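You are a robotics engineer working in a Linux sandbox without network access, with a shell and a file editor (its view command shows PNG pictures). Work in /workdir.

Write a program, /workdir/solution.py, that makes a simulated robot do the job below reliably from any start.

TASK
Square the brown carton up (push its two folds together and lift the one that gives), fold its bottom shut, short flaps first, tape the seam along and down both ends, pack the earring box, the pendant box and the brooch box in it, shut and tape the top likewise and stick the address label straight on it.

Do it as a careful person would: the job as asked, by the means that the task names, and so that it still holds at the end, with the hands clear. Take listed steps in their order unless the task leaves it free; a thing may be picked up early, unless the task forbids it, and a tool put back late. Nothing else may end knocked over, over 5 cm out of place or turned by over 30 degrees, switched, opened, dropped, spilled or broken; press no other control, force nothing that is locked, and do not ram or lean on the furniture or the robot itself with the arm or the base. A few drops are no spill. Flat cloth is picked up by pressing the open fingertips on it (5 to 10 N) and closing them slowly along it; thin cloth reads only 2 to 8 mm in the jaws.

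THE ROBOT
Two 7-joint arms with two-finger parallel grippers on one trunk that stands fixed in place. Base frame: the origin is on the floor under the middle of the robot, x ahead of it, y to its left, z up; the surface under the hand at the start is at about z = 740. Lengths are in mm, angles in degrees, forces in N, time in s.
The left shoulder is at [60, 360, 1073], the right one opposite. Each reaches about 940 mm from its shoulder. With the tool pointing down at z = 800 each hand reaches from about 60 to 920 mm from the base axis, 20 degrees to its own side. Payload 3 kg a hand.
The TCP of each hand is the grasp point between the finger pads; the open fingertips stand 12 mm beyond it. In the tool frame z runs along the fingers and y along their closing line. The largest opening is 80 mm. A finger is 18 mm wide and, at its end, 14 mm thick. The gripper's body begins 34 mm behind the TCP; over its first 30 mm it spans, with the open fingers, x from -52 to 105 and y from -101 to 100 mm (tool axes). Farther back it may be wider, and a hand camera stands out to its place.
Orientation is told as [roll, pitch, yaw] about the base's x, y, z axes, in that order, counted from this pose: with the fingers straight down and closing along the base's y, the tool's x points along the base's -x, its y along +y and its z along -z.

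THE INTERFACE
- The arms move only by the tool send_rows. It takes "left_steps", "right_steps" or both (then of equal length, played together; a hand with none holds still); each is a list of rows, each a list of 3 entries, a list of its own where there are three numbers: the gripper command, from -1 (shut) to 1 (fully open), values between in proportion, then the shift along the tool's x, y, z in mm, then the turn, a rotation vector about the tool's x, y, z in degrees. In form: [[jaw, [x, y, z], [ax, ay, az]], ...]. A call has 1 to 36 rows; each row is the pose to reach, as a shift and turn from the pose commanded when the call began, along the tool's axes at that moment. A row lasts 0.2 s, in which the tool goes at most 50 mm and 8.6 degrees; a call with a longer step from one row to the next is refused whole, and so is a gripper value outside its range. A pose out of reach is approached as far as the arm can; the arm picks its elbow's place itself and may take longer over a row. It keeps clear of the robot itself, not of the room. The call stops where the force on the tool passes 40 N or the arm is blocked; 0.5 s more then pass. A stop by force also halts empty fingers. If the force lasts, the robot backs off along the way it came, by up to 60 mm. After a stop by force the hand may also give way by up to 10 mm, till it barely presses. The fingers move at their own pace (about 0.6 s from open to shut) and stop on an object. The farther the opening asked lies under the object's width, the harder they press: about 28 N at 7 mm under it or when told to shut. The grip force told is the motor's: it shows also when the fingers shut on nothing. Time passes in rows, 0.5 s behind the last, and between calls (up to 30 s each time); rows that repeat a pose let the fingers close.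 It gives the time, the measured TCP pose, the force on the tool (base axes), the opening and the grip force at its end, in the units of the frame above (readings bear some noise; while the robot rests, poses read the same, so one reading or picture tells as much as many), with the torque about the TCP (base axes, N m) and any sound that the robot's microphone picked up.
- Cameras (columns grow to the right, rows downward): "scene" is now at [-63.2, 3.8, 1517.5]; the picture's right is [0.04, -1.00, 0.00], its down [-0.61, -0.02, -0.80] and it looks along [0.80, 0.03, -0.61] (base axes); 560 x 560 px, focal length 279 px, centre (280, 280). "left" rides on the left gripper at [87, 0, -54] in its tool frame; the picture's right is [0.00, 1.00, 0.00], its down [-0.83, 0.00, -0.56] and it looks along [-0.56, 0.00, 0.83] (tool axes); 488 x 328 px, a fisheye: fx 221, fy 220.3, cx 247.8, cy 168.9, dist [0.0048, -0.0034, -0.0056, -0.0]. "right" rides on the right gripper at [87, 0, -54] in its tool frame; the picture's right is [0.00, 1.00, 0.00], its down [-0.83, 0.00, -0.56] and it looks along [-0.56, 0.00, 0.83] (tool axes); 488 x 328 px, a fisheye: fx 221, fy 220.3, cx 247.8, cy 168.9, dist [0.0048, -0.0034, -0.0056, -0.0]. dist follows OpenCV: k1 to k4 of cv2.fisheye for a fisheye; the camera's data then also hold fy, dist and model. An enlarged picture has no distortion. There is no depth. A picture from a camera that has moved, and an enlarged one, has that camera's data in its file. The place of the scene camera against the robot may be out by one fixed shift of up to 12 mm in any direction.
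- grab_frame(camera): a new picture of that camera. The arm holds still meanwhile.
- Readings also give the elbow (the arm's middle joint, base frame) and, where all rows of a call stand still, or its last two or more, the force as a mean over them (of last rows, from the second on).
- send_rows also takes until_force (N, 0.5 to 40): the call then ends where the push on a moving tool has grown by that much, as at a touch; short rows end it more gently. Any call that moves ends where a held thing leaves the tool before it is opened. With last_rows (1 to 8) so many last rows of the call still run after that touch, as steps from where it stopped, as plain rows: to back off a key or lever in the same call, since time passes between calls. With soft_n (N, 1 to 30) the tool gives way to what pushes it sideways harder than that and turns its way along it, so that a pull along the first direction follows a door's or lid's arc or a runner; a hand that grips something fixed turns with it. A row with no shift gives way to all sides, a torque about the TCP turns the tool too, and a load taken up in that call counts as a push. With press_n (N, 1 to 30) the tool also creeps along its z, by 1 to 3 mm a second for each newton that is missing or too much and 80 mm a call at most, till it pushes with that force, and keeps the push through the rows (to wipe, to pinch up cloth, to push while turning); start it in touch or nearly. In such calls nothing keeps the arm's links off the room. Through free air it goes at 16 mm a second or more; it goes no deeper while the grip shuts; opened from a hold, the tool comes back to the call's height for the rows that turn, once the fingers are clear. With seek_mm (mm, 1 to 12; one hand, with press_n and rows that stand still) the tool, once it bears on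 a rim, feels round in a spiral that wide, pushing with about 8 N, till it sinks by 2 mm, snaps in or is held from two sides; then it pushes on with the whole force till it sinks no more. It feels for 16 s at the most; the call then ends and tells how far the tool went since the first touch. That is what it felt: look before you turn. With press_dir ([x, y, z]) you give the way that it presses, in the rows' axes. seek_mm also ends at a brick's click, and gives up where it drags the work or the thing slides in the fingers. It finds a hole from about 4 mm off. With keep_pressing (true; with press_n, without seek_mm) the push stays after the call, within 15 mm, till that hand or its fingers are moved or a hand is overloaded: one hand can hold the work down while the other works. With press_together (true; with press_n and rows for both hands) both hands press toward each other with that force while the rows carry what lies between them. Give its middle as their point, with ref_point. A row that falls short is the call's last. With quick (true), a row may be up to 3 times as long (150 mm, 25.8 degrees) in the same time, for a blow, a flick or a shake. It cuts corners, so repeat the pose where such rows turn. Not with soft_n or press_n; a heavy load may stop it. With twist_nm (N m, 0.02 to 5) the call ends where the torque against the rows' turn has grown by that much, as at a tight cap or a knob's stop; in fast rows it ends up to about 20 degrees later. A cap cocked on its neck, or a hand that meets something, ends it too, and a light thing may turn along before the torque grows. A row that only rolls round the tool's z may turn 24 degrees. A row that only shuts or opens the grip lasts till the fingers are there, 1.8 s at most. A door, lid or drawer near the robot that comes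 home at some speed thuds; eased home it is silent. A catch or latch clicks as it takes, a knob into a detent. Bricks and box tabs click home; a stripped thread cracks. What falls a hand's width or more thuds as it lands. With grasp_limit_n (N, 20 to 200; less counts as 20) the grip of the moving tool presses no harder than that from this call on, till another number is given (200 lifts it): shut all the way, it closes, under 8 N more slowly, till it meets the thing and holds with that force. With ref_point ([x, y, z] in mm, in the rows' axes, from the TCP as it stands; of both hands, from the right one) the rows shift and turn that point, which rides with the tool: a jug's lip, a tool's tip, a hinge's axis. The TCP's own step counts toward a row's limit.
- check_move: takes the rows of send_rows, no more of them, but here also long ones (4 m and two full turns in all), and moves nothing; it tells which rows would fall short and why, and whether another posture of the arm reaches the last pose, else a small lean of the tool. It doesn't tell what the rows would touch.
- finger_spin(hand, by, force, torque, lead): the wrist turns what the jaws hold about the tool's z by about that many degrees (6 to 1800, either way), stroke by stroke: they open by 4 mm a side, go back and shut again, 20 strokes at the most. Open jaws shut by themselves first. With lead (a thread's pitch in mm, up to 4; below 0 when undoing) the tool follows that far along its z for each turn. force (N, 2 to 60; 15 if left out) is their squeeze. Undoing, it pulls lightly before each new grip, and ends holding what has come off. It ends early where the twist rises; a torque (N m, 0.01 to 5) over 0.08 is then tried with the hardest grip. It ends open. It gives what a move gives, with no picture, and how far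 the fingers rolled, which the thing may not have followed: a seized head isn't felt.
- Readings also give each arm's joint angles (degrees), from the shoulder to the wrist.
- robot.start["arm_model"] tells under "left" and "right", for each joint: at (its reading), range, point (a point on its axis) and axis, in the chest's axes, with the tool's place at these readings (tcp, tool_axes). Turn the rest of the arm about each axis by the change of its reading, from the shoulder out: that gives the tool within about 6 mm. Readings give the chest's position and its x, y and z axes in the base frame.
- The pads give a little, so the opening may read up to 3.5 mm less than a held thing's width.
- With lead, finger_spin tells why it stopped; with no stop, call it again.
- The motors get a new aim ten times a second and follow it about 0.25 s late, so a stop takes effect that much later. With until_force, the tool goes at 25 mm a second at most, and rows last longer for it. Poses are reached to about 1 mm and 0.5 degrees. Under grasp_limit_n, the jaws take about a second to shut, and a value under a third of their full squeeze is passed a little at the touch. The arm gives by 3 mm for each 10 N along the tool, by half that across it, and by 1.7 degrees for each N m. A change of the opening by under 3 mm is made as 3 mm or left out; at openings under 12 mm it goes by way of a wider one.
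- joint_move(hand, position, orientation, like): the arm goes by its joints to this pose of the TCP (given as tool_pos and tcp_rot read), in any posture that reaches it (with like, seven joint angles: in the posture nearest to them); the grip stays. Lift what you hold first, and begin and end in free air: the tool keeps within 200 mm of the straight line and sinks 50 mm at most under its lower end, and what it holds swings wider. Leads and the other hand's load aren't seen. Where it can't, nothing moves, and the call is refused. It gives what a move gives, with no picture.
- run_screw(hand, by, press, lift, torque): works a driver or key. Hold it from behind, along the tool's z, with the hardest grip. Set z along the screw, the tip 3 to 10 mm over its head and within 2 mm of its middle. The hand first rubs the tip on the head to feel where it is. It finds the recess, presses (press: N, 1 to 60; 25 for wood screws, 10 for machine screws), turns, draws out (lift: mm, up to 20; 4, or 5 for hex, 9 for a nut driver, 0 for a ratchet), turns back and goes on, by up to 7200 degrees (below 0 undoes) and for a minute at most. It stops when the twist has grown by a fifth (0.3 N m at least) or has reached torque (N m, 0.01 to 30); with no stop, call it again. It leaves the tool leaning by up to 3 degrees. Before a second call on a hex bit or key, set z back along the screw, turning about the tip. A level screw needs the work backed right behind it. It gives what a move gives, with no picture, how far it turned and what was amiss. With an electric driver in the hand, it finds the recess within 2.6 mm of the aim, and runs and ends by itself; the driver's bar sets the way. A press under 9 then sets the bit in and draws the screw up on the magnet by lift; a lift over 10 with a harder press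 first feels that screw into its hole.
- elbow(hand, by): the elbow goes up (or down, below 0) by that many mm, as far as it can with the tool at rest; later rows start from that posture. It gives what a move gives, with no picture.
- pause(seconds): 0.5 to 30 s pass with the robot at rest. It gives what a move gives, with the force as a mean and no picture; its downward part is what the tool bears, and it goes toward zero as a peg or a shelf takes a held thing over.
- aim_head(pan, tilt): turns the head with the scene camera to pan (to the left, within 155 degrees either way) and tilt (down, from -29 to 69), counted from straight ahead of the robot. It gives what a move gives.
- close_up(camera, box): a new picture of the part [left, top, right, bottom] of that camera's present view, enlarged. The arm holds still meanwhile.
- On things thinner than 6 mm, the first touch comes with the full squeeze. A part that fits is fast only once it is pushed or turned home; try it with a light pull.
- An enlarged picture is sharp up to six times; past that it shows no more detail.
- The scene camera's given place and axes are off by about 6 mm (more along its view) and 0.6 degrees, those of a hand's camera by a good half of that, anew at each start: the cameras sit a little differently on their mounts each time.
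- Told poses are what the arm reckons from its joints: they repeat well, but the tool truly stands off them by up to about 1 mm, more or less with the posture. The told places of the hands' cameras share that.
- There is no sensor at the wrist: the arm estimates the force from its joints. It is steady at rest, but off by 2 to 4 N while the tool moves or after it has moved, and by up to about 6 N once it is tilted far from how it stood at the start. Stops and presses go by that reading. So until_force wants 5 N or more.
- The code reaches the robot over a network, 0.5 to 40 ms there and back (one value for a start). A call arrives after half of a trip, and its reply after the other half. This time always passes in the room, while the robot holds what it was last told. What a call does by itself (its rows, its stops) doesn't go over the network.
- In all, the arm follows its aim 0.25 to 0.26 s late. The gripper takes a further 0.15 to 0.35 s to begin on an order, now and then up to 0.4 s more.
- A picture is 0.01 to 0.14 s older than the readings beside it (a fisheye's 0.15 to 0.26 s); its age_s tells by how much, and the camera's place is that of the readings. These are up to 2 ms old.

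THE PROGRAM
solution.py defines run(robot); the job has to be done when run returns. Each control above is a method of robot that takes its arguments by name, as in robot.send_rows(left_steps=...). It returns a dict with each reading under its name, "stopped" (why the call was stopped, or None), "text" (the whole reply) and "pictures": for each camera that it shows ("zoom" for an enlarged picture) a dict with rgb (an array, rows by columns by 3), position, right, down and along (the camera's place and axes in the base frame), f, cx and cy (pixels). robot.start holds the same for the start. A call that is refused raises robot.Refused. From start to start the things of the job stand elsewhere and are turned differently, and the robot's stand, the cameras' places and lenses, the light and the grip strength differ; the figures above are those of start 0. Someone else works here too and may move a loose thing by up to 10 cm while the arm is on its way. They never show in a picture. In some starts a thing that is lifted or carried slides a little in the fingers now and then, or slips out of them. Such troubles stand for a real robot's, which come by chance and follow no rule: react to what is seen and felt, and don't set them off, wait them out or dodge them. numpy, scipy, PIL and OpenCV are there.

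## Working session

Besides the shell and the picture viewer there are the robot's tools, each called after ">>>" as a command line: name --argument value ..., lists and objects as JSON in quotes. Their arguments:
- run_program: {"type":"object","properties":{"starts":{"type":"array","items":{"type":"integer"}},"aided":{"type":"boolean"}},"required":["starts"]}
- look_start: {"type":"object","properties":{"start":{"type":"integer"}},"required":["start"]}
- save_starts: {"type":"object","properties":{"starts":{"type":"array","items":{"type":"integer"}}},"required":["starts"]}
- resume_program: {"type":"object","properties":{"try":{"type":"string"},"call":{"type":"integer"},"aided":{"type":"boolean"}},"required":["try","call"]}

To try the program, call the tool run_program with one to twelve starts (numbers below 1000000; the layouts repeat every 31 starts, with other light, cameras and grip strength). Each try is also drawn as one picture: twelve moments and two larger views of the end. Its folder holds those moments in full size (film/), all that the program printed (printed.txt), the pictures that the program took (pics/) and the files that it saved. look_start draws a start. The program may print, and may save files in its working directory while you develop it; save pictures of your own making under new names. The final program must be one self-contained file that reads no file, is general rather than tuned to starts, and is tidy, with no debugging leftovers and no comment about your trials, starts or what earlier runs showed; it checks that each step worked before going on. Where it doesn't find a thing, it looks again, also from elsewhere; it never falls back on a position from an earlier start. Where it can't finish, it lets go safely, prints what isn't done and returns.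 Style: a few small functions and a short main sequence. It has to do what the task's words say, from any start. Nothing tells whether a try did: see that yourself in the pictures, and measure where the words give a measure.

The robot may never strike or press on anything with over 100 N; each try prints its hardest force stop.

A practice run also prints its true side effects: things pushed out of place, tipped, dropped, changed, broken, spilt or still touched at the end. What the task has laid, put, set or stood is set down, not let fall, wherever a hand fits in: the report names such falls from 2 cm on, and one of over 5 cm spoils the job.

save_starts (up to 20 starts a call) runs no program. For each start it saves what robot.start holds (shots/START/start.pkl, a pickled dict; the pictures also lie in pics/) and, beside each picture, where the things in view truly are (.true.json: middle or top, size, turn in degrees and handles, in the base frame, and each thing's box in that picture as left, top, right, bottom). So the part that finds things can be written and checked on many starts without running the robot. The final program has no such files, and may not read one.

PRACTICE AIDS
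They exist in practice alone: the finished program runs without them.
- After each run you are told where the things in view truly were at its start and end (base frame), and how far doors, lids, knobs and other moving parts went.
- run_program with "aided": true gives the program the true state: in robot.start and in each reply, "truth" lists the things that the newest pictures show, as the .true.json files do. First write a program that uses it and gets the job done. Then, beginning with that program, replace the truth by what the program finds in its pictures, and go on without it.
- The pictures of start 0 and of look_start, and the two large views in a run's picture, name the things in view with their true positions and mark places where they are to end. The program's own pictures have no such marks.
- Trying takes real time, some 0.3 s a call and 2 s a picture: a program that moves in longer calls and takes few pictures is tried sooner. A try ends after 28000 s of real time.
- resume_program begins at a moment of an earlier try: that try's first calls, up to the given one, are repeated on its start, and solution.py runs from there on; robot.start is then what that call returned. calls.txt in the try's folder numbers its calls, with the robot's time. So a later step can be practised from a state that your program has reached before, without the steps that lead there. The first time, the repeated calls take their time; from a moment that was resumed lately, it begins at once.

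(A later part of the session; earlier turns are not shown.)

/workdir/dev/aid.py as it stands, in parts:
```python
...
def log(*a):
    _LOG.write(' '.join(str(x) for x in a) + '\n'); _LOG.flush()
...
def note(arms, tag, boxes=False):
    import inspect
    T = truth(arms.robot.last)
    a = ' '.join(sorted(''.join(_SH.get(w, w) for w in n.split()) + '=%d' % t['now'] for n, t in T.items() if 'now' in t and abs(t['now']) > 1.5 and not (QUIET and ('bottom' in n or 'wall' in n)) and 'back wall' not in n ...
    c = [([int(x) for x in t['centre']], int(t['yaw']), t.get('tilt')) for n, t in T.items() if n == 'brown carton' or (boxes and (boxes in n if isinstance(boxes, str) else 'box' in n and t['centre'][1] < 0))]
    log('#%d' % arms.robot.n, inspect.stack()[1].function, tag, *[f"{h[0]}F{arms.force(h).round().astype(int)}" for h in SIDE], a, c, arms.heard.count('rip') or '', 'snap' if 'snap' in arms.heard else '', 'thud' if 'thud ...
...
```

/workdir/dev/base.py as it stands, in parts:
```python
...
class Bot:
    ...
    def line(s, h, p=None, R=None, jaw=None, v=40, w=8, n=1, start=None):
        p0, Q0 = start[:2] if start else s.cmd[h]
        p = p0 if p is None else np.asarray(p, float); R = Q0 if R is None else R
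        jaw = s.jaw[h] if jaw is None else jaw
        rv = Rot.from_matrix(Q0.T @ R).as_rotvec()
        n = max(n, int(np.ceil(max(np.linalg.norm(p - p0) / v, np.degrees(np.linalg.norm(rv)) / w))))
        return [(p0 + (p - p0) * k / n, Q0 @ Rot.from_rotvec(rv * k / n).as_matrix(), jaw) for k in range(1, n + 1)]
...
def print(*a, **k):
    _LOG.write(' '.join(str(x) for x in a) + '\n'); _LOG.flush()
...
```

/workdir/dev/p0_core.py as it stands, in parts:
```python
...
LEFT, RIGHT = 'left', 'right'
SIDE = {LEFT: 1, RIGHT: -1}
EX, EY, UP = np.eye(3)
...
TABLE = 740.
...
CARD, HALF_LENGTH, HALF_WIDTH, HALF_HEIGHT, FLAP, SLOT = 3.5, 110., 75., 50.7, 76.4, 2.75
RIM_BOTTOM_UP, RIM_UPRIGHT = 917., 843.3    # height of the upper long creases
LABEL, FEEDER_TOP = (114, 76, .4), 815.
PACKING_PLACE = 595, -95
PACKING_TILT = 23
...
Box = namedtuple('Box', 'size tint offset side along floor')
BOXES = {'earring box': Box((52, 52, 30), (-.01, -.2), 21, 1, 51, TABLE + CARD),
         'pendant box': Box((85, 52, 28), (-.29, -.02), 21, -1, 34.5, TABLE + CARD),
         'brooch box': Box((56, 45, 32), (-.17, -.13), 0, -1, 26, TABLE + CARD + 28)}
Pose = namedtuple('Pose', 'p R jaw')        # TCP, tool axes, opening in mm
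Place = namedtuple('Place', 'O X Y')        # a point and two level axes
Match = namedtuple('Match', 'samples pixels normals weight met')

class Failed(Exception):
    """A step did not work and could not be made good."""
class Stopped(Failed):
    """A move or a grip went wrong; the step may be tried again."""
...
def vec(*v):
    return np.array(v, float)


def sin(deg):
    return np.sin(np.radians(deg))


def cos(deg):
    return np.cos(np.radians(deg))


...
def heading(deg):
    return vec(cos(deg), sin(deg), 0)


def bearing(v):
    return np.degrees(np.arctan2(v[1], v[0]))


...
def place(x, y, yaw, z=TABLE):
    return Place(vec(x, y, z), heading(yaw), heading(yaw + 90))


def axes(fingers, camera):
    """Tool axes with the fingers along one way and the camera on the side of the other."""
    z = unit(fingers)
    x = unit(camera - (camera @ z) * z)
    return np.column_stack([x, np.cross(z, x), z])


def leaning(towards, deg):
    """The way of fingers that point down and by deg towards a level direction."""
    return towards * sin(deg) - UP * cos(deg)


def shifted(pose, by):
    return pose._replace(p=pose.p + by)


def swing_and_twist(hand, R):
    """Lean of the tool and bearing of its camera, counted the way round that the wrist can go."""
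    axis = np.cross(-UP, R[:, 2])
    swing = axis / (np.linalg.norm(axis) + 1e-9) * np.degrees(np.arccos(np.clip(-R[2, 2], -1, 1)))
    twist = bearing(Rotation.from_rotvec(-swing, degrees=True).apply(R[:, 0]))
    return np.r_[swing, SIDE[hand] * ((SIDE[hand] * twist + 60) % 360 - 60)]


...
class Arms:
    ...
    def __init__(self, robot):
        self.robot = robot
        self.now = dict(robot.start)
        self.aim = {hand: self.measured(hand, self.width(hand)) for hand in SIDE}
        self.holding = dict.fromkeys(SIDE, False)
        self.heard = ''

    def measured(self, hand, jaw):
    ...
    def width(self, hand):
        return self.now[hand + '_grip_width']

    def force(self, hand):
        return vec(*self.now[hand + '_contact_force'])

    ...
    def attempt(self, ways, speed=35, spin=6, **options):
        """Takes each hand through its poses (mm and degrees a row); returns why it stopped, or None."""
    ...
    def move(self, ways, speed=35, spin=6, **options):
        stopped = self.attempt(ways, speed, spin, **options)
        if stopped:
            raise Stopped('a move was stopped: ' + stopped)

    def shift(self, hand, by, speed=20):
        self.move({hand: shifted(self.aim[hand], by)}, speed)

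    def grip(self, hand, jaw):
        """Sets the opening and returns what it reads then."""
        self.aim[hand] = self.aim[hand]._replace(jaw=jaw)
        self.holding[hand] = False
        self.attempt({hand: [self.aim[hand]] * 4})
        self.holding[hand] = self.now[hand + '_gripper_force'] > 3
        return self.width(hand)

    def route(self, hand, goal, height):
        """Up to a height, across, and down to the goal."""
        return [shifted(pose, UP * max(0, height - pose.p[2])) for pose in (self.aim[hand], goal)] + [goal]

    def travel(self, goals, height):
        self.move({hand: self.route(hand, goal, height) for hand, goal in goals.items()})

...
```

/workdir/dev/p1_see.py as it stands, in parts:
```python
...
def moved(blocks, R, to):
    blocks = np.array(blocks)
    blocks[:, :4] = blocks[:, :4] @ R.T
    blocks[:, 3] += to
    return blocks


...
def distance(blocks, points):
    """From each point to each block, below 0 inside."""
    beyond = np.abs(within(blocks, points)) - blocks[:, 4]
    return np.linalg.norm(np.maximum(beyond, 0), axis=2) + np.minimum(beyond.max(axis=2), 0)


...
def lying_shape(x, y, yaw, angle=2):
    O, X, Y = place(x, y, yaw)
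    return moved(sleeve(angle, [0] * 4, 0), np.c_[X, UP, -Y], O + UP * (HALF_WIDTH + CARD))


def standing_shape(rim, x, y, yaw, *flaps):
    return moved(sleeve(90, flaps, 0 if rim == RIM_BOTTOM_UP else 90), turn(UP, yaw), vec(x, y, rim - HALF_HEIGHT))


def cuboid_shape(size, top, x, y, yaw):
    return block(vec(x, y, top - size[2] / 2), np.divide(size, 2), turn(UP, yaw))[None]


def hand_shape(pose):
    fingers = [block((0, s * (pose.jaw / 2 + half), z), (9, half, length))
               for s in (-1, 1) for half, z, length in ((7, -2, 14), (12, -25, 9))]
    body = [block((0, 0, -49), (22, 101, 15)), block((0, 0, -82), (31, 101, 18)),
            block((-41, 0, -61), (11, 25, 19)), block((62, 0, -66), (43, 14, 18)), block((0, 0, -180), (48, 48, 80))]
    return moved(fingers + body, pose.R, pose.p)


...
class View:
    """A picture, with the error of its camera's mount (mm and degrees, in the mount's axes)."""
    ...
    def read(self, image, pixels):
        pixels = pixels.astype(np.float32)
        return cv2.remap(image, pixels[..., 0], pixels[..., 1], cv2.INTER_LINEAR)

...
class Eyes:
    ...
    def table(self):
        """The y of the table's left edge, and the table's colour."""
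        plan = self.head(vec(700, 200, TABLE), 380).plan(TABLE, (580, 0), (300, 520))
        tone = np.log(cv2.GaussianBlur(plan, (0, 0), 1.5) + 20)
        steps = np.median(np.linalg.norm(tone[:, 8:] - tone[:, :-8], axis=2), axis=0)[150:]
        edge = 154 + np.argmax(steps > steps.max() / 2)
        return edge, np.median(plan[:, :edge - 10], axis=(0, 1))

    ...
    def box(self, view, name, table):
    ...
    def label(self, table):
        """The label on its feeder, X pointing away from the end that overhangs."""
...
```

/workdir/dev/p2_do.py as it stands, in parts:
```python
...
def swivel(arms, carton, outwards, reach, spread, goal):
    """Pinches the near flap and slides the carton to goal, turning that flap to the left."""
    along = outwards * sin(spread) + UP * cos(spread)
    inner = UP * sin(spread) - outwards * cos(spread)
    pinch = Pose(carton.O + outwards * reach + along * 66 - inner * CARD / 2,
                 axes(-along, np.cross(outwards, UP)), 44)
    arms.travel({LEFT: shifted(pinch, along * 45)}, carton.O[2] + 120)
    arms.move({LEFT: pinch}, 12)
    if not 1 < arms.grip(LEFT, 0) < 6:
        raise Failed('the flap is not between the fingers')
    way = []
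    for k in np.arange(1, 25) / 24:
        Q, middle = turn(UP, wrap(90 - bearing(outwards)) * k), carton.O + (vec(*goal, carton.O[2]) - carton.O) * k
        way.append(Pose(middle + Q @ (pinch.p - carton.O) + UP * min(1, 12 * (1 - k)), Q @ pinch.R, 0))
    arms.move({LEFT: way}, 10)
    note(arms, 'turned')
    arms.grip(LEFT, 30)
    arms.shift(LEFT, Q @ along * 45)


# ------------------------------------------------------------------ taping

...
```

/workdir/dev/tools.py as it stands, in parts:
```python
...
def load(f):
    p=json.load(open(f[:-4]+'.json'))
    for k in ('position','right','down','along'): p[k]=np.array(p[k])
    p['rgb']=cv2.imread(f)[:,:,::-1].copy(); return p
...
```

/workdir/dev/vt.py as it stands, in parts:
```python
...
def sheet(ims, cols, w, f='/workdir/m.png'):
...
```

```bash
cd /workdir; cat dev/m1.py; echo ------; cat dev/m2.py; echo ------; cat dev/m4.py; echo -----; cat dev/kin.py; cat summ.py; python3 summ.py; nproc; free -g
```

```text
def run(robot):
    arms = Arms(Counted(robot)); y = -180
    try:
        arms.park(); flat = see_flat(arms)
        drag_flat(arms, flat, place(620, y, -90)); arms.park(); flat = see_flat(arms); note(arms, 'dragged')
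        raise_fold(arms, flat); flat, rest = see_lying(arms, 25)
        break_creases(arms, flat, rest); flat, rest = see_lying(arms, 61)
        stand_up(arms, flat, rest, (640, y)); joints(arms); arms.park()
        c = see_standing(arms, place(640, y, -90, RIM_BOTTOM_UP)); note(arms, 'stands')
        fold_short_flaps(arms, c); arms.park(); c = see_standing(arms, c)
        swivel(arms, c, -c.Y, HALF_WIDTH, 0, (635, y), -bearing(c.X)); arms.park()
        c = see_standing(arms, place(635, y, 0, RIM_BOTTOM_UP)); note(arms, 'swivelled')
        fold_long_flaps(arms, c, 0); arms.park()
        home = take_gun(arms); c = see_standing(arms, c); note(arms, 'gun')
        tape_seam(arms, c); put_gun_back(arms, home); arms.park(); c = see_standing(arms, c); note(arms, 'taped')
        flip(arms, c); arms.park(); c = see_standing(arms, place(635, y, 0, RIM_UPRIGHT)); note(arms, 'flipped')
        spread_long_flaps(arms, c); arms.park(); c = see_standing(arms, c)
        swivel(arms, c, -c.X, HALF_LENGTH, 0, (595, -95), -90 - bearing(c.X)); arms.park()
        c = see_standing(arms, place(595, -95, -90, RIM_UPRIGHT)); note(arms, 'ready')
    except Failed as e:
        note(arms, 'FAILED ' + str(e)); joints(arms); zoom(arms, 'scene', vec(640, y, 860), 90)
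------
def run(robot):
    arms = Arms(Counted(robot)); y = -180
    try:
        c = place(626.5, -180, 0.5, RIM_UPRIGHT); arms.aim[LEFT] = arms.aim[LEFT]._replace(jaw=0); things(arms)
        lay_label(arms, c); joints(arms)
    except Failed as e:
        note(arms, 'FAILED ' + str(e)); joints(arms); zoom(arms, 'scene', vec(640, y, 860), 90)
QUIET = True
------
def run(robot):
    arms = Arms(Counted(robot)); arms.park(); flat = see_flat(arms); mid = flat.O + flat.X * 75
    out = {'truth': truth(arms.robot.last), 'views': []}
    def snap(cam, box=None):
        if cam != 'scene': arms.now.update(arms.robot.pause(seconds=.5))
        r = arms.robot.close_up(camera=cam, box=box) if box else arms.robot.grab_frame(camera=cam)
        out['views'].append((cam, r['pictures']['zoom' if box else cam], None if cam == 'scene' else tuple(arms.measured(cam, 80))))
        for k, v in truth(r).items(): out['truth'].setdefault(k, v)
        return out['views'][-1][1]
    pic = snap('scene')
    for P in (vec(700, -250, 750), vec(720, 100, 750)):
        u, v = project0(pic, P).astype(int).tolist(); snap('scene', [u - 90, v - 90, u + 90, v + 90])
    arms.travel({RIGHT: Pose(vec(mid[0] - 60, mid[1], 970), DOWN, 80)}, 970); snap(RIGHT)
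    arms.travel({RIGHT: Pose(vec(mid[0], mid[1] - 80, 970), axes(-UP, -EY), 80)}, 970); snap(RIGHT)
    arms.travel({RIGHT: Pose(vec(mid[0] - 30, mid[1] + 60, 930), axes(-UP, heading(110)), 80)}, 970); snap(RIGHT)
    arms.park(RIGHT)
    arms.travel({LEFT: Pose(vec(mid[0] - 60, mid[1] + 200, 970), axes(leaning(-EY, 15), heading(110)), 80)}, 970); snap(LEFT)
    pickle.dump(out, open('cal.pkl', 'wb'))
-----
import pickle, numpy as np
import builtins
from base import *
print=builtins.print
M=pickle.load(open('/workdir/shots/0/start.pkl','rb'))['arm_model']
CH=A(0,0,1073)
def _r(a,t):
    K=np.array([[0,-a[2],a[1]],[a[2],0,-a[0]],[-a[1],a[0],0]]); return np.eye(3)+np.sin(t)*K+(1-np.cos(t))*K@K
def fk(h,q,full=False):
    m=M[h]; R=np.eye(3); t=CH.copy(); P=[];Ax=[]
    for i in range(7):
        a=unit(m['axis'][i]); c=np.array(m['point'][i]); Q=_r(a,np.radians(q[i]-m['at'][i]))
        P.append(R@c+t); Ax.append(R@a); t=R@(c-Q@c)+t; R=R@Q
    p=R@np.array(m['tcp'])+t; T=R@np.array(m['tool_axes']).T
    return (p,T,np.array(P),np.array(Ax)) if full else (p,T)
def ik(h,p,R,q0,it=80,center=0.3):
    q=np.array(q0,float); rg=np.array(M[h]['range']); mid=rg.mean(1); half=(rg[:,1]-rg[:,0])/2
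    for k in range(it):
        pp,T,P,Ax=fk(h,q,True)
        e=np.r_[(p-pp)/300,Rot.from_matrix(R@T.T).as_rotvec()]
        J=np.vstack([np.cross(Ax,pp-P).T/300,Ax.T])
        Ji=J.T@np.linalg.inv(J@J.T+1e-3*np.eye(6))
        g=-center*((q-mid)/half)**7*(k<it-10)
        dq=Ji@e+(np.eye(7)-np.linalg.pinv(J)@J)@g
        dq*=min(1,0.3/ (np.abs(dq).max()+1e-9))
        q=np.clip(q+np.degrees(dq),rg[:,0],rg[:,1])
    pp,T=fk(h,q)
    return q,np.linalg.norm(pp-p)+300*np.linalg.norm(Rot.from_matrix(R@T.T).as_rotvec()),np.minimum(q-rg[:,0],rg[:,1]-q).min()
def sols(h,p,R,n=24,seed=0):
    rs=np.random.RandomState(seed); rg=np.array(M[h]['range']); out=[]
    for k in range(n):
        q0=rs.uniform(rg[:,0],rg[:,1])*A(.3,.5,.3,1,1,1,1)
        q,e,m=ik(h,p,R,q0)
        if e<2 and abs(q[0])<110 and abs(q[2])<110 and not any(np.abs(q-o[0]).max()<40 for o in out): out.append((q,m))
    return sorted(out,key=lambda o:-o[1])
def track(h,path,q0):
    q=q0;worst=999;err=0;Q=[]
    for i,(p,R) in enumerate(path):
        q,e,m=ik(h,p,R,q,it=80 if i==0 else 30); worst=min(worst,m);err=max(err,e);Q.append(q)
    return np.array(Q),err,worst
if __name__=='__main__':
    print(fk('right',[-9, 11, 12, 135, 94, 76, 71]),rpy2R([-79.4, 51.7, 179.9]))
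import json
for s in range(31):
    T={}
    for c in ('scene','left','right'):
        for t in json.load(open(f'shots/{s}/pics/000_{c}.true.json'))['things']:
            T[t['name']]=t
    out=[]
    for n in ['brown carton','brown carton inside','red tape gun','address label','earring box','pendant box','brooch box']:
        t=T.get(n)
        if t: out.append(f"{n.split()[-1] if 'box' not in n else n[:3]} {[int(x) for x in t.get('centre',t.get('top'))]} {[int(x) for x in t['size']]} {t['yaw']:.0f}")
    print(s,' | '.join(out), [n for n in T if 'carton' not in n and n not in ['red tape gun','address label','earring box','pendant box','brooch box']])
0 carton [729, -187, 742] [220, 101, 4] -104 | inside [686, -177, 818] [208, 138] -104 | gun [725, -541, 769] [307, 125, 58] 8 | label [804, 21, 815] [76, 114, 0] -90 | ear [606, 71, 755] [52, 52, 30] -10 | pen [721, 157, 754] [52, 85, 28] -142 | bro [675, 249, 756] [56, 45, 32] 178 []
1 carton [710, -149, 742] [220, 101, 4] -64 | inside [670, -168, 818] [208, 138] -64 | gun [766, -484, 769] [307, 125, 58] 10 | label [908, 179, 815] [76, 114, 0] -92 | ear [796, 85, 755] [52, 52, 30] 18 | pen [756, 248, 754] [52, 85, 28] 52 | bro [674, 118, 756] [56, 45, 32] 171 []
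2 carton [668, -182, 742] [220, 101, 4] -97 | inside [624, -177, 818] [208, 138] -97 | label [852, 97, 815] [76, 114, 0] -94 | ear [690, -5, 755] [52, 52, 30] 87 | pen [674, 206, 754] [52, 85, 28] 101 | bro [812, -20, 756] [56, 45, 32] -153 ['label feeder']
3 carton [680, -186, 742] [220, 101, 4] -74 | inside [637, -198, 818] [208, 138] -74 | label [879, 11, 815] [76, 114, 0] -98 | ear [620, 41, 755] [52, 52, 30] 161 | pen [681, 157, 754] [52, 85, 28] 137 | bro [705, -12, 756] [56, 45, 32] 13 []
4 carton [715, -120, 742] [220, 101, 4] -90 | inside [670, -120, 818] [208, 138] -90 | label [840, 135, 815] [76, 114, 0] -90 | ear [723, 204, 755] [52, 52, 30] 68 | pen [587, 212, 754] [52, 85, 28] 167 | bro [691, 111, 756] [56, 45, 32] 172 ['label feeder']
5 carton [715, -270, 742] [220, 101, 4] -90 | inside [670, -270, 818] [208, 138] -90 | label [840, -15, 815] [76, 114, 0] -90 | ear [597, -24, 755] [52, 52, 30] 143 | pen [698, 119, 754] [52, 85, 28] -50 | bro [749, -40, 756] [56, 45, 32] 151 ['label feeder']
6 carton [730, -254, 742] [220, 101, 4] -99 | inside [686, -247, 818] [208, 138] -99 | gun [749, -621, 769] [307, 125, 58] 10 | label [840, 35, 815] [76, 114, 0] -90 | ear [653, 165, 755] [52, 52, 30] -102 | pen [860, -89, 754] [52, 85, 28] -171 | bro [732, 80, 756] [56, 45, 32] -1 ['label feeder']
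7 carton [715, -220, 742] [220, 101, 4] -90 | inside [670, -220, 818] [208, 138] -90 | label [840, 35, 815] [76, 114, 0] -90 | ear [597, 0, 755] [52, 52, 30] -44 | pen [584, 166, 754] [52, 85, 28] -99 | bro [735, 62, 756] [56, 45, 32] -167 ['label feeder']
8 carton [743, -186, 742] [220, 101, 4] -96 | inside [699, -181, 818] [208, 138] -96 | label [869, 86, 815] [76, 114, 0] -76 | ear [611, 24, 755] [52, 52, 30] 179 | pen [630, 181, 754] [52, 85, 28] 76 | bro [747, 81, 756] [56, 45, 32] 140 ['label feeder']
9 inside [699, -141, 818] [208, 138] -114 | label [747, 199, 815] [76, 114, 0] -79 | ear [632, 47, 755] [52, 52, 30] -144 | pen [631, 229, 754] [52, 85, 28] -140 | bro [729, 51, 756] [56, 45, 32] -166 ['label feeder']
10 carton [685, -142, 742] [220, 101, 4] -77 | inside [642, -152, 818] [208, 138] -77 | label [894, 125, 815] [76, 114, 0] -110 | ear [770, 171, 755] [52, 52, 30] -7 | pen [646, 234, 754] [52, 85, 28] -28 | bro [732, 32, 756] [56, 45, 32] -172 []
11 carton [668, -186, 742] [220, 101, 4] -97 | inside [624, -181, 818] [208, 138] -97 | gun [755, -617, 769] [307, 125, 58] -1 | label [772, 64, 815] [76, 114, 0] -87 | ear [620, 12, 755] [52, 52, 30] -56 | pen [629, 164, 754] [52, 85, 28] -16 | bro [713, 211, 756] [56, 45, 32] -84 ['label feeder']
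12 carton [714, -146, 742] [220, 101, 4] -79 | inside [670, -155, 818] [208, 138] -79 | label [882, 154, 815] [76, 114, 0] -108 | ear [784, 292, 755] [52, 52, 30] -101 | pen [772, 144, 754] [52, 85, 28] 150 | bro [685, 35, 756] [56, 45, 32] -64 ['label feeder']
13 carton [715, -120, 742] [220, 101, 4] -90 | inside [670, -120, 818] [208, 138] -90 | gun [749, -521, 769] [307, 125, 58] 10 | label [840, 135, 815] [76, 114, 0] -90 | ear [730, 163, 755] [52, 52, 30] 152 | pen [567, 192, 754] [52, 85, 28] 3 | bro [584, 65, 756] [56, 45, 32] -54 ['label feeder']
14 carton [683, -167, 742] [220, 101, 4] -65 | inside [642, -186, 818] [208, 138] -65 | label [827, 145, 815] [76, 114, 0] -107 | ear [678, 63, 755] [52, 52, 30] 5 | pen [831, 13, 754] [52, 85, 28] -101 | bro [623, 157, 756] [56, 45, 32] -129 ['label feeder']
15 carton [673, -141, 742] [220, 101, 4] -82 | inside [629, -148, 818] [208, 138] -82 | label [895, 163, 815] [76, 114, 0] -112 | ear [674, 140, 755] [52, 52, 30] -143 | pen [776, 242, 754] [52, 85, 28] 165 | bro [786, 50, 756] [56, 45, 32] -171 ['label feeder']
16 carton [672, -306, 742] [220, 101, 4] -87 | inside [628, -308, 818] [208, 138] -87 | label [858, -4, 815] [76, 114, 0] -89 | ear [702, 27, 755] [52, 52, 30] -179 | pen [624, -46, 754] [52, 85, 28] 7 | bro [757, -133, 756] [56, 45, 32] -164 ['label feeder']
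17 carton [691, -157, 742] [220, 101, 4] -94 | inside [646, -154, 818] [208, 138] -94 | gun [777, -512, 769] [307, 125, 58] 8 | label [812, 129, 815] [76, 114, 0] -77 | ear [645, 122, 755] [52, 52, 30] 70 | pen [607, 253, 754] [52, 85, 28] -72 | bro [717, 11, 756] [56, 45, 32] -74 ['label feeder']
18 carton [730, -295, 742] [220, 101, 4] -95 | inside [686, -292, 818] [208, 138] -95 | label [856, 11, 815] [76, 114, 0] -83 | ear [663, -113, 755] [52, 52, 30] -16 | pen [736, 106, 754] [52, 85, 28] 92 | bro [608, 17, 756] [56, 45, 32] 22 []
19 carton [667, -108, 742] [220, 101, 4] -96 | inside [623, -103, 818] [208, 138] -96 | gun [760, -494, 769] [307, 125, 58] 13 | label [801, 240, 815] [76, 114, 0] -79 | ear [712, 117, 755] [52, 52, 30] -134 | pen [626, 237, 754] [52, 85, 28] -95 | bro [585, 345, 756] [56, 45, 32] -108 []
20 carton [650, -164, 742] [220, 101, 4] -91 | inside [605, -164, 818] [208, 138] -91 | label [841, 148, 815] [76, 114, 0] -83 | ear [621, 175, 755] [52, 52, 30] 40 | pen [736, 119, 754] [52, 85, 28] -112 | bro [718, 1, 756] [56, 45, 32] -144 ['label feeder']
21 carton [643, -160, 742] [220, 101, 4] -92 | inside [598, -158, 818] [208, 138] -92 | label [873, 54, 815] [76, 114, 0] -94 | ear [590, 136, 755] [52, 52, 30] 4 | pen [768, 72, 754] [52, 85, 28] -57 | bro [768, 191, 756] [56, 45, 32] -169 ['label feeder']
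22 inside [670, -270, 818] [208, 138] -90 | label [840, -15, 815] [76, 114, 0] -90 | ear [738, 62, 755] [52, 52, 30] -22 | pen [629, -19, 754] [52, 85, 28] -85 | bro [609, -111, 756] [56, 45, 32] -82 []
23 carton [705, -203, 742] [220, 101, 4] -77 | inside [661, -213, 818] [208, 138] -77 | label [838, 142, 815] [76, 114, 0] -83 | ear [758, -5, 755] [52, 52, 30] 154 | pen [696, 188, 754] [52, 85, 28] -93 | bro [877, -12, 756] [56, 45, 32] 0 ['label feeder']
24 carton [705, -98, 742] [220, 101, 4] -88 | inside [661, -99, 818] [208, 138] -88 | label [840, 135, 815] [76, 114, 0] -90 | ear [574, 87, 755] [52, 52, 30] -161 | pen [704, 83, 754] [52, 85, 28] 175 | bro [719, 265, 756] [56, 45, 32] 83 ['label feeder']
25 carton [698, -102, 742] [220, 101, 4] -77 | inside [654, -111, 818] [208, 138] -77 | gun [767, -522, 769] [307, 125, 58] 7 | label [828, 275, 815] [76, 114, 0] -69 | ear [682, 225, 755] [52, 52, 30] -7 | pen [688, 338, 754] [52, 85, 28] -88 | bro [841, 82, 756] [56, 45, 32] 75 ['label feeder']
26 carton [715, -172, 742] [220, 101, 4] -94 | inside [670, -169, 818] [208, 138] -94 | label [828, 80, 815] [76, 114, 0] -65 | ear [612, 18, 755] [52, 52, 30] 151 | pen [660, 134, 754] [52, 85, 28] -44 | bro [713, 36, 756] [56, 45, 32] -88 ['label feeder']
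27 carton [690, -201, 742] [220, 101, 4] -103 | inside [646, -191, 818] [208, 138] -103 | label [852, 137, 815] [76, 114, 0] -72 | ear [601, 147, 755] [52, 52, 30] -131 | pen [709, 145, 754] [52, 85, 28] 38 | bro [700, 30, 756] [56, 45, 32] -31 ['label feeder']
28 carton [679, -154, 742] [220, 101, 4] -84 | inside [635, -159, 818] [208, 138] -84 | label [828, 102, 815] [76, 114, 0] -75 | ear [618, 64, 755] [52, 52, 30] -135 | pen [713, 58, 754] [52, 85, 28] -2 | bro [658, 216, 756] [56, 45, 32] -20 ['label feeder']
29 carton [650, -111, 742] [220, 101, 4] -82 | inside [606, -117, 818] [208, 138] -82 | label [857, 222, 815] [76, 114, 0] -80 | ear [672, 292, 755] [52, 52, 30] -49 | pen [829, 68, 754] [52, 85, 28] 56 | bro [632, 69, 756] [56, 45, 32] 122 []
30 carton [715, -170, 742] [220, 101, 4] -90 | inside [670, -170, 818] [208, 138] -90 | label [840, 85, 815] [76, 114, 0] -90 | ear [615, 4, 755] [52, 52, 30] -58 | pen [643, 169, 754] [52, 85, 28] 24 | bro [782, 193, 756] [56, 45, 32] -168 ['label feeder']
2
               total        used        free      shared  buff/cache   available
Mem:               3           0           3           0           0           3
Swap:              0           0           0
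```

View /workdir/start0/pics/000_scene.png

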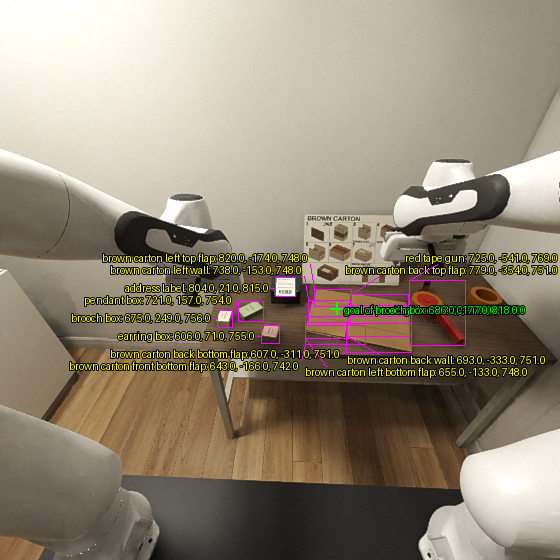

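```bash
cd /workdir; python3 - <<'E'
import re
s=open('dev/p2_do.py').read()
a=s.index('# ------------------------------------------------------------------ taping')
head=s[:a]
head=head.replace("        raise Failed('the flap is not between the fingers')","        raise Stopped('the flap is not between the fingers')")
tail='''# ---------------------------------------------------- taking, putting down

def take(arms, hand, pose, jaw, width):
    """Goes down to a pose and shuts the fingers to jaw on a thing of that width."""
    arms.move({hand: shifted(pose, UP * 35)}, 20)
    arms.move({hand: pose}, 5, until_force=10)
    if abs(arms.grip(hand, jaw) - width) > 4 or not arms.holding[hand]:
        raise Stopped('nothing of the right width is between the fingers')
    arms.source[hand] = pose
    arms.shift(hand, UP * 15, 8)


def put_down(arms, hand, pose, height):
    shut = pose._replace(jaw=arms.aim[hand].jaw)
    arms.move({hand: arms.route(hand, shifted(shut, UP * 25), height)}, 25)
    arms.attempt({hand: shifted(shut, UP * .5)}, 5, until_force=10)
    arms.grip(hand, pose.jaw)
    arms.shift(hand, UP * 70)


# ------------------------------------------------------------------ taping

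def gun_at(carton, x, z, tilt, y=0):
    """The right hand's pose with the gun's roller x along the seam and z over the shut flaps."""
    O, X, Y = carton
    handle = UP * cos(tilt) - X * sin(tilt)
    return Pose(O + X * x + Y * y + UP * (z + 2) + handle * 182 + np.cross(Y, handle) * 36, axes(Y, handle), 0)


def hold_long_flaps(arms, carton):
    """The left fingers get astride both long flaps and press them down."""
    O, X, Y = carton

    def astride(angle, press=0):
        return Pose(O - X * 80 + UP * (12 + CARD + 60 * cos(angle) - press), axes(-UP, -X),
                    min(80, 2 * (HALF_WIDTH - 60 * sin(angle) + CARD * cos(angle))))
    arms.travel({LEFT: astride(30, -25)}, O[2] + 110)
    arms.move({LEFT: [astride(a) for a in range(30, 91, 4)] + [astride(90, 10)]}, 5)
    note(arms, 'held')
    if arms.force(LEFT)[2] > 26:
        raise Stopped('the long flaps do not go down')


def tape_seam(arms, carton):
    """Up the far end, along the seam and down the near end, while the left hand holds the flaps down."""
    O, X, Y = carton

    def gun(*at):
        return gun_at(carton, *at)
    arms.move({RIGHT: [gun(60, 20, 0, -200), gun(140, 0, -10, -110), gun(140, -50, -10)]}, 25)
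    arms.heard = ''
    arms.move({RIGHT: gun(114, -50, -10)}, 4)
    note(arms, 'far end')
    arms.move({RIGHT: [gun(115, -40, -10), gun(115, -3, -10), gun(112, 3, -6), gun(106, 7, -1), gun(98, 8, 3),
                       gun(40, 9, 3)]}, 4, 3)
    note(arms, 'on top')
    arms.shift(LEFT, UP * 30, 6)
    arms.shift(LEFT, Y * 170 + UP * 20, 35)
    arms.move({RIGHT: [gun(10, 9, 15), gun(-100, 9, 15), gun(-105, 8, 45)]}, 6, 5)
    note(arms, 'along')
    R = axes(leaning(-Y, 30), Y)
    hold = Pose(O + X * 30 + Y * 45 + UP * 2 - R @ vec(-9, 0, 12), R, 80)
    arms.move({LEFT: [shifted(hold, UP * 50), shifted(hold, UP * 8)]}, 20)
    arms.move({LEFT: shifted(hold, -UP * 6)}, 4)
    arms.move({RIGHT: [gun(-112, 9, 50), gun(-120, 8, 55), gun(-126, 2, 60), gun(-128, -6, 62), gun(-127, -14, 62),
                       gun(-121, -14, 62), gun(-121, -60, 62)]}, 4, 3)
    note(arms, 'near end')
    arms.move({RIGHT: gun(-122, -60, 40)}, 4, 3)
    note(arms, 'cut')
    arms.move({RIGHT: gun(-160, -60, 40)}, 4)
    arms.move({RIGHT: gun(-160, -40, 30, -150), LEFT: shifted(hold, UP * 50)}, 15)


# --------------------------------------------------------------- labelling

def pinching(tip, along, slope, jaw):
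    """Fingers one above the other that point along a level way and slope down to tip."""
    fingers = leaning(along, 90 - slope)
    return Pose(tip - fingers * 12, axes(fingers, np.cross(UP, along)), jaw)


def take_label(arms, label):
    """Pinches the end that overhangs the feeder and peels the label off."""
    tip = label.O - label.X * 42

    def at(back, up, jaw):
        return pinching(tip - label.X * back + UP * up, label.X, 42, jaw)
    arms.travel({LEFT: at(40, 50, 34)}, 960)
    arms.move({LEFT: [at(30, 8, 34), at(0, 2, 34)]}, 8)
    arms.move({LEFT: [at(0, 2 + k, 34 - 4.25 * k) for k in range(1, 9)]})
    arms.grip(LEFT, 0)
    note(arms, 'shut', 'address')
    arms.move({LEFT: [at(2, 30, 0), at(12, 55, 0), at(35, 100, 0)]}, 5)
    note(arms, 'peeled', 'address')


def lay_label(arms, carton):
    """Sets the label's free end on the left flap and lays the rest down, while the right hand holds the carton."""
    O, X, Y = carton
    end = O + UP * 2 + X * 57 + Y * 33

    def at(rise, slope, above=0, jaw=0):
        return pinching(end + (UP * sin(rise) - X * cos(rise)) * 98 + UP * above, X, slope, jaw)
    hold = Pose(O + X * 70 - Y * 45 + UP * 4 - leaning(Y, 30) * 12, axes(leaning(Y, 30), X), 0)
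    arms.travel({LEFT: at(42, 30, 25), RIGHT: shifted(hold, UP * 15)}, 1000)
    arms.move({RIGHT: shifted(hold, -UP * 6)}, 4)
    arms.move({LEFT: [at(42, 30), at(30, 30), at(18, 38), at(9, 45)]}, 5, 3)
    note(arms, 'laid', 'address')
    arms.holding[LEFT] = False
    arms.move({LEFT: at(9, 45, 5, 14)}, 1)
    arms.shift(LEFT, -X * 40, 3)
    arms.move({hand: shifted(arms.aim[hand], UP * 60) for hand in SIDE}, 10)
    note(arms, 'up', 'address')


def dab_label(arms, label):
    """Presses the label on all over with the left fingertips."""
    def at(x, up, jaw):
        return Pose(label.O + label.X * x + UP * (12 + up), axes(-UP, -label.X), jaw)
    arms.travel({LEFT: at(46, 15, 0)}, 950)
    for jaw, way in ((0, 1), (22, -1), (44, 1)):
        arms.move({LEFT: [at(x * way, up, jaw) for x in np.linspace(46, -46, 6) for up in (6, -5, -5, -5, 6)]}, 8)
    arms.shift(LEFT, UP * 50)
'''
open('dev/p2_do.py','w').write(head+tail)
s=open('dev/p0_core.py').read()
s=s.replace("        self.holding = dict.fromkeys(SIDE, False)\n","        self.holding = dict.fromkeys(SIDE, False)\n        self.source = {}        # where a hand took the thing that it carries\n")
s=s.replace("        self.holding[hand] = False\n        self.attempt","        self.holding[hand] = False\n        self.source.pop(hand, None)\n        self.attempt")
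s=s.replace("Match = namedtuple","Grip = namedtuple('Grip', 'hand quarter tilt offset depth')     # a way to hold a box\nMatch = namedtuple")
s=s.replace("21, 1, 51, TABLE + CARD)","21, 1, 46, TABLE + CARD)").replace("21, -1, 34.5, TABLE","21, -1, 33, TABLE")
open('dev/p0_core.py','w').write(s)
E
cat > dev/p3_box.py <<'E'


# ------------------------------------------------------------------- boxes

def box_shape(name, at):
    size = BOXES[name].size
    return cuboid_shape(size, TABLE + size[2], *at)


def feeder_shape(label):
    return cuboid_shape((145, 122, 77), FEEDER_TOP + 2, *(label.O + label.X * 14)[:2], bearing(label.X))


def region(x0, x1, y0, y1, top=TABLE + 30):
    return cuboid_shape((x1 - x0, y1 - y0, 300), top, (x0 + x1) / 2, (y0 + y1) / 2, 0)


def gap(one, other):
    """The least distance between two shapes, below 0 where they overlap."""
    cube = np.array([p for p in product(np.linspace(-1, 1, 7), repeat=3) if np.sort(np.abs(p))[1] == 1])
    return min(distance(a, np.vstack((cube * b[:, None, 4]) @ b[:, :3] + b[:, None, 3])).min()
               for a, b in ((one, other), (other, one)))


def on_box(name, at, grip, slack=22, up=0):
    """The hand's pose at a box, its fingers slack mm wider than the box."""
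    size, camera = BOXES[name].size, heading(at[2] + 90 * grip.quarter)
    return Pose(vec(*at[:2], TABLE + size[2] + up - grip.depth) - camera * grip.offset,
                axes(leaning(camera, grip.tilt), camera), size[1 - grip.quarter % 2] + slack)


def within_reach(hand, pose):
    wrist = pose.p - pose.R[:, 2] * 210 - vec(60, SIDE[hand] * 360, 1073)
    twist = SIDE[hand] * (swing_and_twist(hand, pose.R)[3] - bearing(wrist))
    return np.linalg.norm(wrist) < 785 and -15 < twist < 280


def possible(name, at, grips, obstacles):
    """Those of the grips that the box fits into, that are within reach and that touch nothing else."""
    for grip in grips:
        pose = on_box(name, at, grip)
        if pose.jaw <= 80 and within_reach(grip.hand, pose):
            shapes = [hand_shape(pose), hand_shape(shifted(pose, UP * 50)), moved(box_shape(name, at), np.eye(3), UP * 50)]
            if gap(np.vstack(shapes), obstacles) > 6:
                yield grip


def packing_grips(name):
    return [Grip(LEFT, quarter, PACKING_TILT, BOXES[name].offset, -1) for quarter in (0, 2, 1, 3)]


def carrying_grips():
    return [Grip(hand, quarter, tilt, 0, 6 - tilt / 8) for hand in SIDE for tilt in (0, 25, 45) for quarter in range(4)]


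def free_spots(name, obstacles, edge):
    """Places and turns for a box on the table, those with room about them and far to the left first."""
    grid = np.array([(x, y, TABLE + 15) for x in range(590, 800, 15) for y in range(edge - 45, -40, -15)])
    room = distance(obstacles, grid).min(axis=1) - BOXES[name].size[0] / 2
    for n in np.argsort(-np.minimum(room, 30) - grid[:, 1] / 20):
        for yaw in range(0, 360, 45) if room[n] > -5 else ():
            at = vec(*grid[n, :2], yaw)
            if gap(box_shape(name, at), obstacles) > 10:
                yield at


def take_box(arms, eyes, name, at, grip):
    """Looks again from just above the box, takes it and lifts it off the table."""
    arms.travel({grip.hand: on_box(name, at, grip, up=60)}, 980)
    at = eyes.box_below(grip.hand, name, at)
    pose = on_box(name, at, grip)
    take(arms, grip.hand, pose, pose.jaw - 24.5, pose.jaw - 23)


def pulling(name, at, hand, up):
    """Shut fingers that lean away from their shoulder, their tips up mm over the box's lid."""
    away = heading(bearing(at[:2] - (60, SIDE[hand] * 360)))
    R = axes(leaning(away, 42), away)
    return Pose(vec(*at[:2], TABLE + BOXES[name].size[2] + up) - R @ vec(-9, 0, 12), R, 0)


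def pull_box(arms, name, at, to, hand):
    """Slides a box that no grip can get at along the table, under the fingertips."""
    arms.travel({hand: pulling(name, at, hand, 15)}, 980)
    arms.move({hand: pulling(name, at, hand, -3)}, 3)
    note(arms, 'on lid', 'box')
    arms.move({hand: [pulling(name, to, hand, -3), pulling(name, to, hand, 40)]}, 8)


def lower_in(arms, carton, name, grip):
    """Sets the held box down at its place in the carton, whose seam lies across the table."""
    kind = BOXES[name]
    camera = carton.Y * kind.side

    def at(short, up, slack=-2.5):
        middle = carton.O + camera * (kind.along - short)
        return on_box(name, vec(*middle[:2], bearing(camera) - 90 * grip.quarter), grip, slack, kind.floor - TABLE + up)
    rim = RIM_UPRIGHT - kind.floor
    arms.move({LEFT: arms.route(LEFT, at(10, rim + 30), RIM_UPRIGHT + 125)}, 25)
    arms.move({LEFT: [at(10, rim - 15), at(0, rim - 40), at(0, 2)]}, 5, until_force=12)
    note(arms, 'down', 'box')
    arms.grip(LEFT, at(0, 0, 14).jaw)
    arms.move({LEFT: [at(2, 20, 14), at(10, rim + 60, 14)]}, 10)
    note(arms, 'out', 'box')
E
cat > dev/t4.py <<'E'
import json, sys, time
exec(open('/workdir/dev/vt.py').read())
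exec(open('/workdir/dev/p3_box.py').read())
def layout(s):
    T = {}
    for c in ('scene', 'left', 'right'):
        for t in json.load(open(f'/workdir/shots/{s}/pics/000_{c}.true.json'))['things']: T[t['name']] = t
    return T
if __name__ == '__main__':
  for s in range(31):
    T = layout(s); r = pickle.load(open(f'/workdir/shots/{s}/start.pkl', 'rb'))
    v = View(r['pictures']['scene'], np.zeros(6))
    plan = v.plan(TABLE, (580, 0), (300, 520))
    tone = np.log(cv2.GaussianBlur(plan, (0, 0), 1.5) + 20)
    steps = np.median(np.linalg.norm(tone[:, 8:] - tone[:, :-8], axis=2), axis=0)[150:]
    edge = 154 + np.argmax(steps > steps.max() / 2)
    print(s, edge, [int(x) for x in T['red tape gun']['centre'][:2]] if 'red tape gun' in T else None, max(int(T[n]['centre'][1]) for n in BOXES), end=' | ')
E
python3 dev/t4.py; grep -o '"name": "[^"]*"' shots/0/pics/000_scene.true.json | sort | uniq | tr '\n' ' '
```

```text
0 304 [725, -541] 249 | 1 354 [766, -484] 248 | 2 309 None 206 | 3 259 None 157 | 4 367 None 212 | 5 222 None 119 | 6 250 [749, -621] 165 | 7 262 None 166 | 8 309 None 181 | 9 265 None 229 | 10 359 None 234 | 11 295 [755, -617] 211 | 12 363 None 292 | 13 369 [749, -521] 192 | 14 316 None 157 | 15 352 None 242 | 16 220 None 27 | 17 361 [777, -512] 253 | 18 190 None 106 | 19 218 [760, -494] 345 | 20 322 None 175 | 21 302 None 191 | 22 170 None 62 | 23 316 None 188 | 24 355 None 265 | 25 320 [767, -522] 338 | 26 310 None 134 | 27 304 None 147 | 28 316 None 216 | 29 420 None 292 | 30 315 None 193 | "name": "address label" "name": "brooch box" "name": "brown carton back bottom flap" "name": "brown carton back top flap" "name": "brown carton back wall" "name": "brown carton front bottom flap" "name": "brown carton inside" "name": "brown carton left bottom flap"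 "name": "brown carton left top flap" "name": "brown carton left wall" "name": "brown carton right bottom flap" "name": "brown carton" "name": "earring box" "name": "pendant box" "name": "red tape gun" 
```

```bash
cd /workdir; cat >> dev/p3_box.py <<'E'


def work_zone(flat, y):
    """What has to be free of boxes: the way of the flat carton, the work place and the left hand's room."""
    ways = [lying_shape(x, flat.O[1] + (y - flat.O[1]) * k, bearing(flat.X) * (1 - k) - 90 * k)
            for x, k in ((flat.O[0], 0), (620, 0), (620, .5))]
    return np.vstack([*ways, region(450, 760, -600, y + 125), region(545, 695, y, y + 265), region(450, 740, -240, 50)])


def shifts(name, boxes, fixed, zone, edge):
    """Ways to get a box to a better place: a grip and where to carry it, or a hand and where to pull it."""
    at = boxes[name]
    obstacles = np.vstack([fixed] + [box_shape(*other) for other in boxes.items() if other[0] != name])
    grips = list(possible(name, at, carrying_grips(), obstacles))
    for to in free_spots(name, np.vstack([obstacles, zone]), edge) if grips else ():
        if any(possible(name, to, packing_grips(name), np.vstack([obstacles, PACKING_SHAPE]))):
            yield from ((grip, to) for grip in possible(name, to, grips, obstacles))
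    for hand, way in product(SIDE, (150, 180, 120, 210, 90)):
        path = [at + heading(way) * far for far in (20, 45, 70)]
        if (path[-1][0] > 590 and path[-1][1] < edge - 45 and within_reach(hand, pulling(name, at, hand, 0))
                and all(gap(np.vstack([box_shape(name, to), hand_shape(pulling(name, to, hand, 0))]), obstacles) > 1
                        for to in path)):
            yield hand, path[-1]


PACKING_SHAPE = standing_shape(RIM_UPRIGHT, *PACKING_PLACE, -90, -46, 0, -46, 0)
E
cat > dev/t5.py <<'E'
exec(open('/workdir/dev/t4.py').read().split("if __name__")[0])
EDGE = {9: 330, 19: 400, 22: 222, 25: 400}
E0 = [304,354,309,259,367,222,250,262,309,265,359,295,363,369,316,352,220,361,190,218,322,302,170,316,355,320,310,304,316,420,315]
ims = []
def draw(im, blocks, col):
    for b in blocks:
        pts = np.array([b[3] + (np.array(s) * b[4]) @ b[:3] for s in product((-1, 1), repeat=3)])
        h = cv2.convexHull(np.c_[450 - pts[:, 1], 1000 - pts[:, 0]].astype(np.int32) // 2); cv2.polylines(im, [h], True, col, 1)
for s in map(int, sys.argv[1:]) if sys.argv[1:] else range(31):
    T = layout(s); t0 = time.time(); edge = EDGE.get(s, E0[s])
    ci = T['brown carton inside']; flat = place(*(vec(*ci['centre'][:2], 0) + heading(ci['yaw'] + 90) * 45)[:2], ci['yaw'])
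    L = T['address label']; label = place(*L['centre'][:2], L['yaw'] + 90, 815)
    boxes = {n: vec(*T[n]['centre'][:2], T[n]['yaw'] + 90 * (n == 'pendant box')) for n in BOXES}
    y = max(-180, edge - 304 - 541 + 13 + 347 + 20)
    fixed = np.vstack([feeder_shape(label), lying_shape(*flat.O[:2], bearing(flat.X)), region(930, 1100, -600, 600, 1000)])
    zone = work_zone(flat, y); out = []
    im = np.zeros((260, 400, 3), np.uint8); draw(im, zone, (60, 60, 60)); draw(im, fixed, (200, 150, 50)); cv2.line(im, ((450 - edge) // 2, 0), ((450 - edge) // 2, 300), (255, 255, 255))
    for n in boxes: draw(im, box_shape(n, boxes[n]), (255, 60, 60))
    for it in range(9):
        todo = []
        for k, (n, at) in enumerate(boxes.items()):
            later = np.vstack([feeder_shape(label), PACKING_SHAPE] + [box_shape(*o) for o in list(boxes.items())[k + 1:]])
            if gap(box_shape(n, at), zone) < 0 or not any(possible(n, at, packing_grips(n), later)): todo.append(n)
        plans = [(n, *p) for n in todo for p in [next(shifts(n, boxes, fixed, zone, edge), None)] if p]
        if not plans: break
        n, how, to = min(plans, key=lambda p: isinstance(p[1], str))
        out.append('%s:%s' % (n[:3], how if isinstance(how, str) else how.hand[0] + str(how.tilt))); boxes[n] = to
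    for n in boxes: draw(im, box_shape(n, boxes[n]), (60, 255, 60))
    cv2.putText(im, str(s), (360, 20), 0, .6, (255, 255, 255)); ims.append(im)
    print(s, y, *out, 'LEFT OVER %s' % todo if todo else '', '%.0fs' % (time.time() - t0), flush=True)
sheet(ims, 5, 240)
E
timeout 550 python3 dev/t5.py
```

```text
Traceback (most recent call last):
  File "/workdir/dev/t5.py", line 11, in <module>
    ci = T['brown carton inside']; flat = place(*(vec(*ci['centre'][:2], 0) + heading(ci['yaw'] + 90) * 45)[:2], ci['yaw'])
                                                       ~~^^^^^^^^^^
KeyError: 'centre'
```

```bash
cd /workdir; sed -i "s/ci\['centre'\]/ci['top']/" dev/t5.py; timeout 570 python3 dev/t5.py
```

```text
0 -161 ear:l0 pen:l0  0s
1 -111 ear:l25 pen:l0 bro:l0  0s
2 -156 ear:l0 bro:l45  0s
3 -180 ear:l0 bro:l0  0s
4 -98 pen:l0 bro:l0  0s
5 -180 ear:l0 pen:l0 bro:left bro:l0  1s
6 -180 bro:l25 LEFT OVER ['pendant box'] 0s
7 -180 ear:l0 bro:l25  0s
8 -156 ear:l0 bro:l45  0s
9 -135 bro:r45 ear:left LEFT OVER ['earring box', 'pendant box'] 4s
10 -106 bro:l0  0s
11 -170 ear:l0  0s
12 -102 bro:l0 pen:left pen:l0  0s
13 -96 ear:l25 pen:l0 bro:l0  1s
14 -149 ear:l0 pen:right pen:right pen:l0  0s
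15 -113 ear:l0 bro:l25 pen:left LEFT OVER ['pendant box'] 0s
16 -180 ear:l0 pen:l0 bro:l45  1s
17 -104 ear:l0 bro:l0  0s
18 -180 ear:l0 pen:l0 bro:l0  1s
19 -65 ear:l25  0s
20 -143 bro:l0 pen:left pen:l25  0s
21 -163 pen:left pen:l0  0s
22 -180 ear:l25 pen:l25 bro:l0  1s
23 -149 ear:left ear:l0 bro:right bro:right bro:l0  1s
24 -110 ear:l0 pen:l45  0s
25 -65 ear:l0  0s
26 -155 ear:l0 pen:l0 bro:l25  1s
27 -161 bro:l0 pen:left ear:l25  0s
28 -149 ear:l0 pen:left pen:l0  0s
29 -45 bro:l0 pen:right pen:left pen:l0  0s
30 -150 ear:l0 bro:left  0s
```

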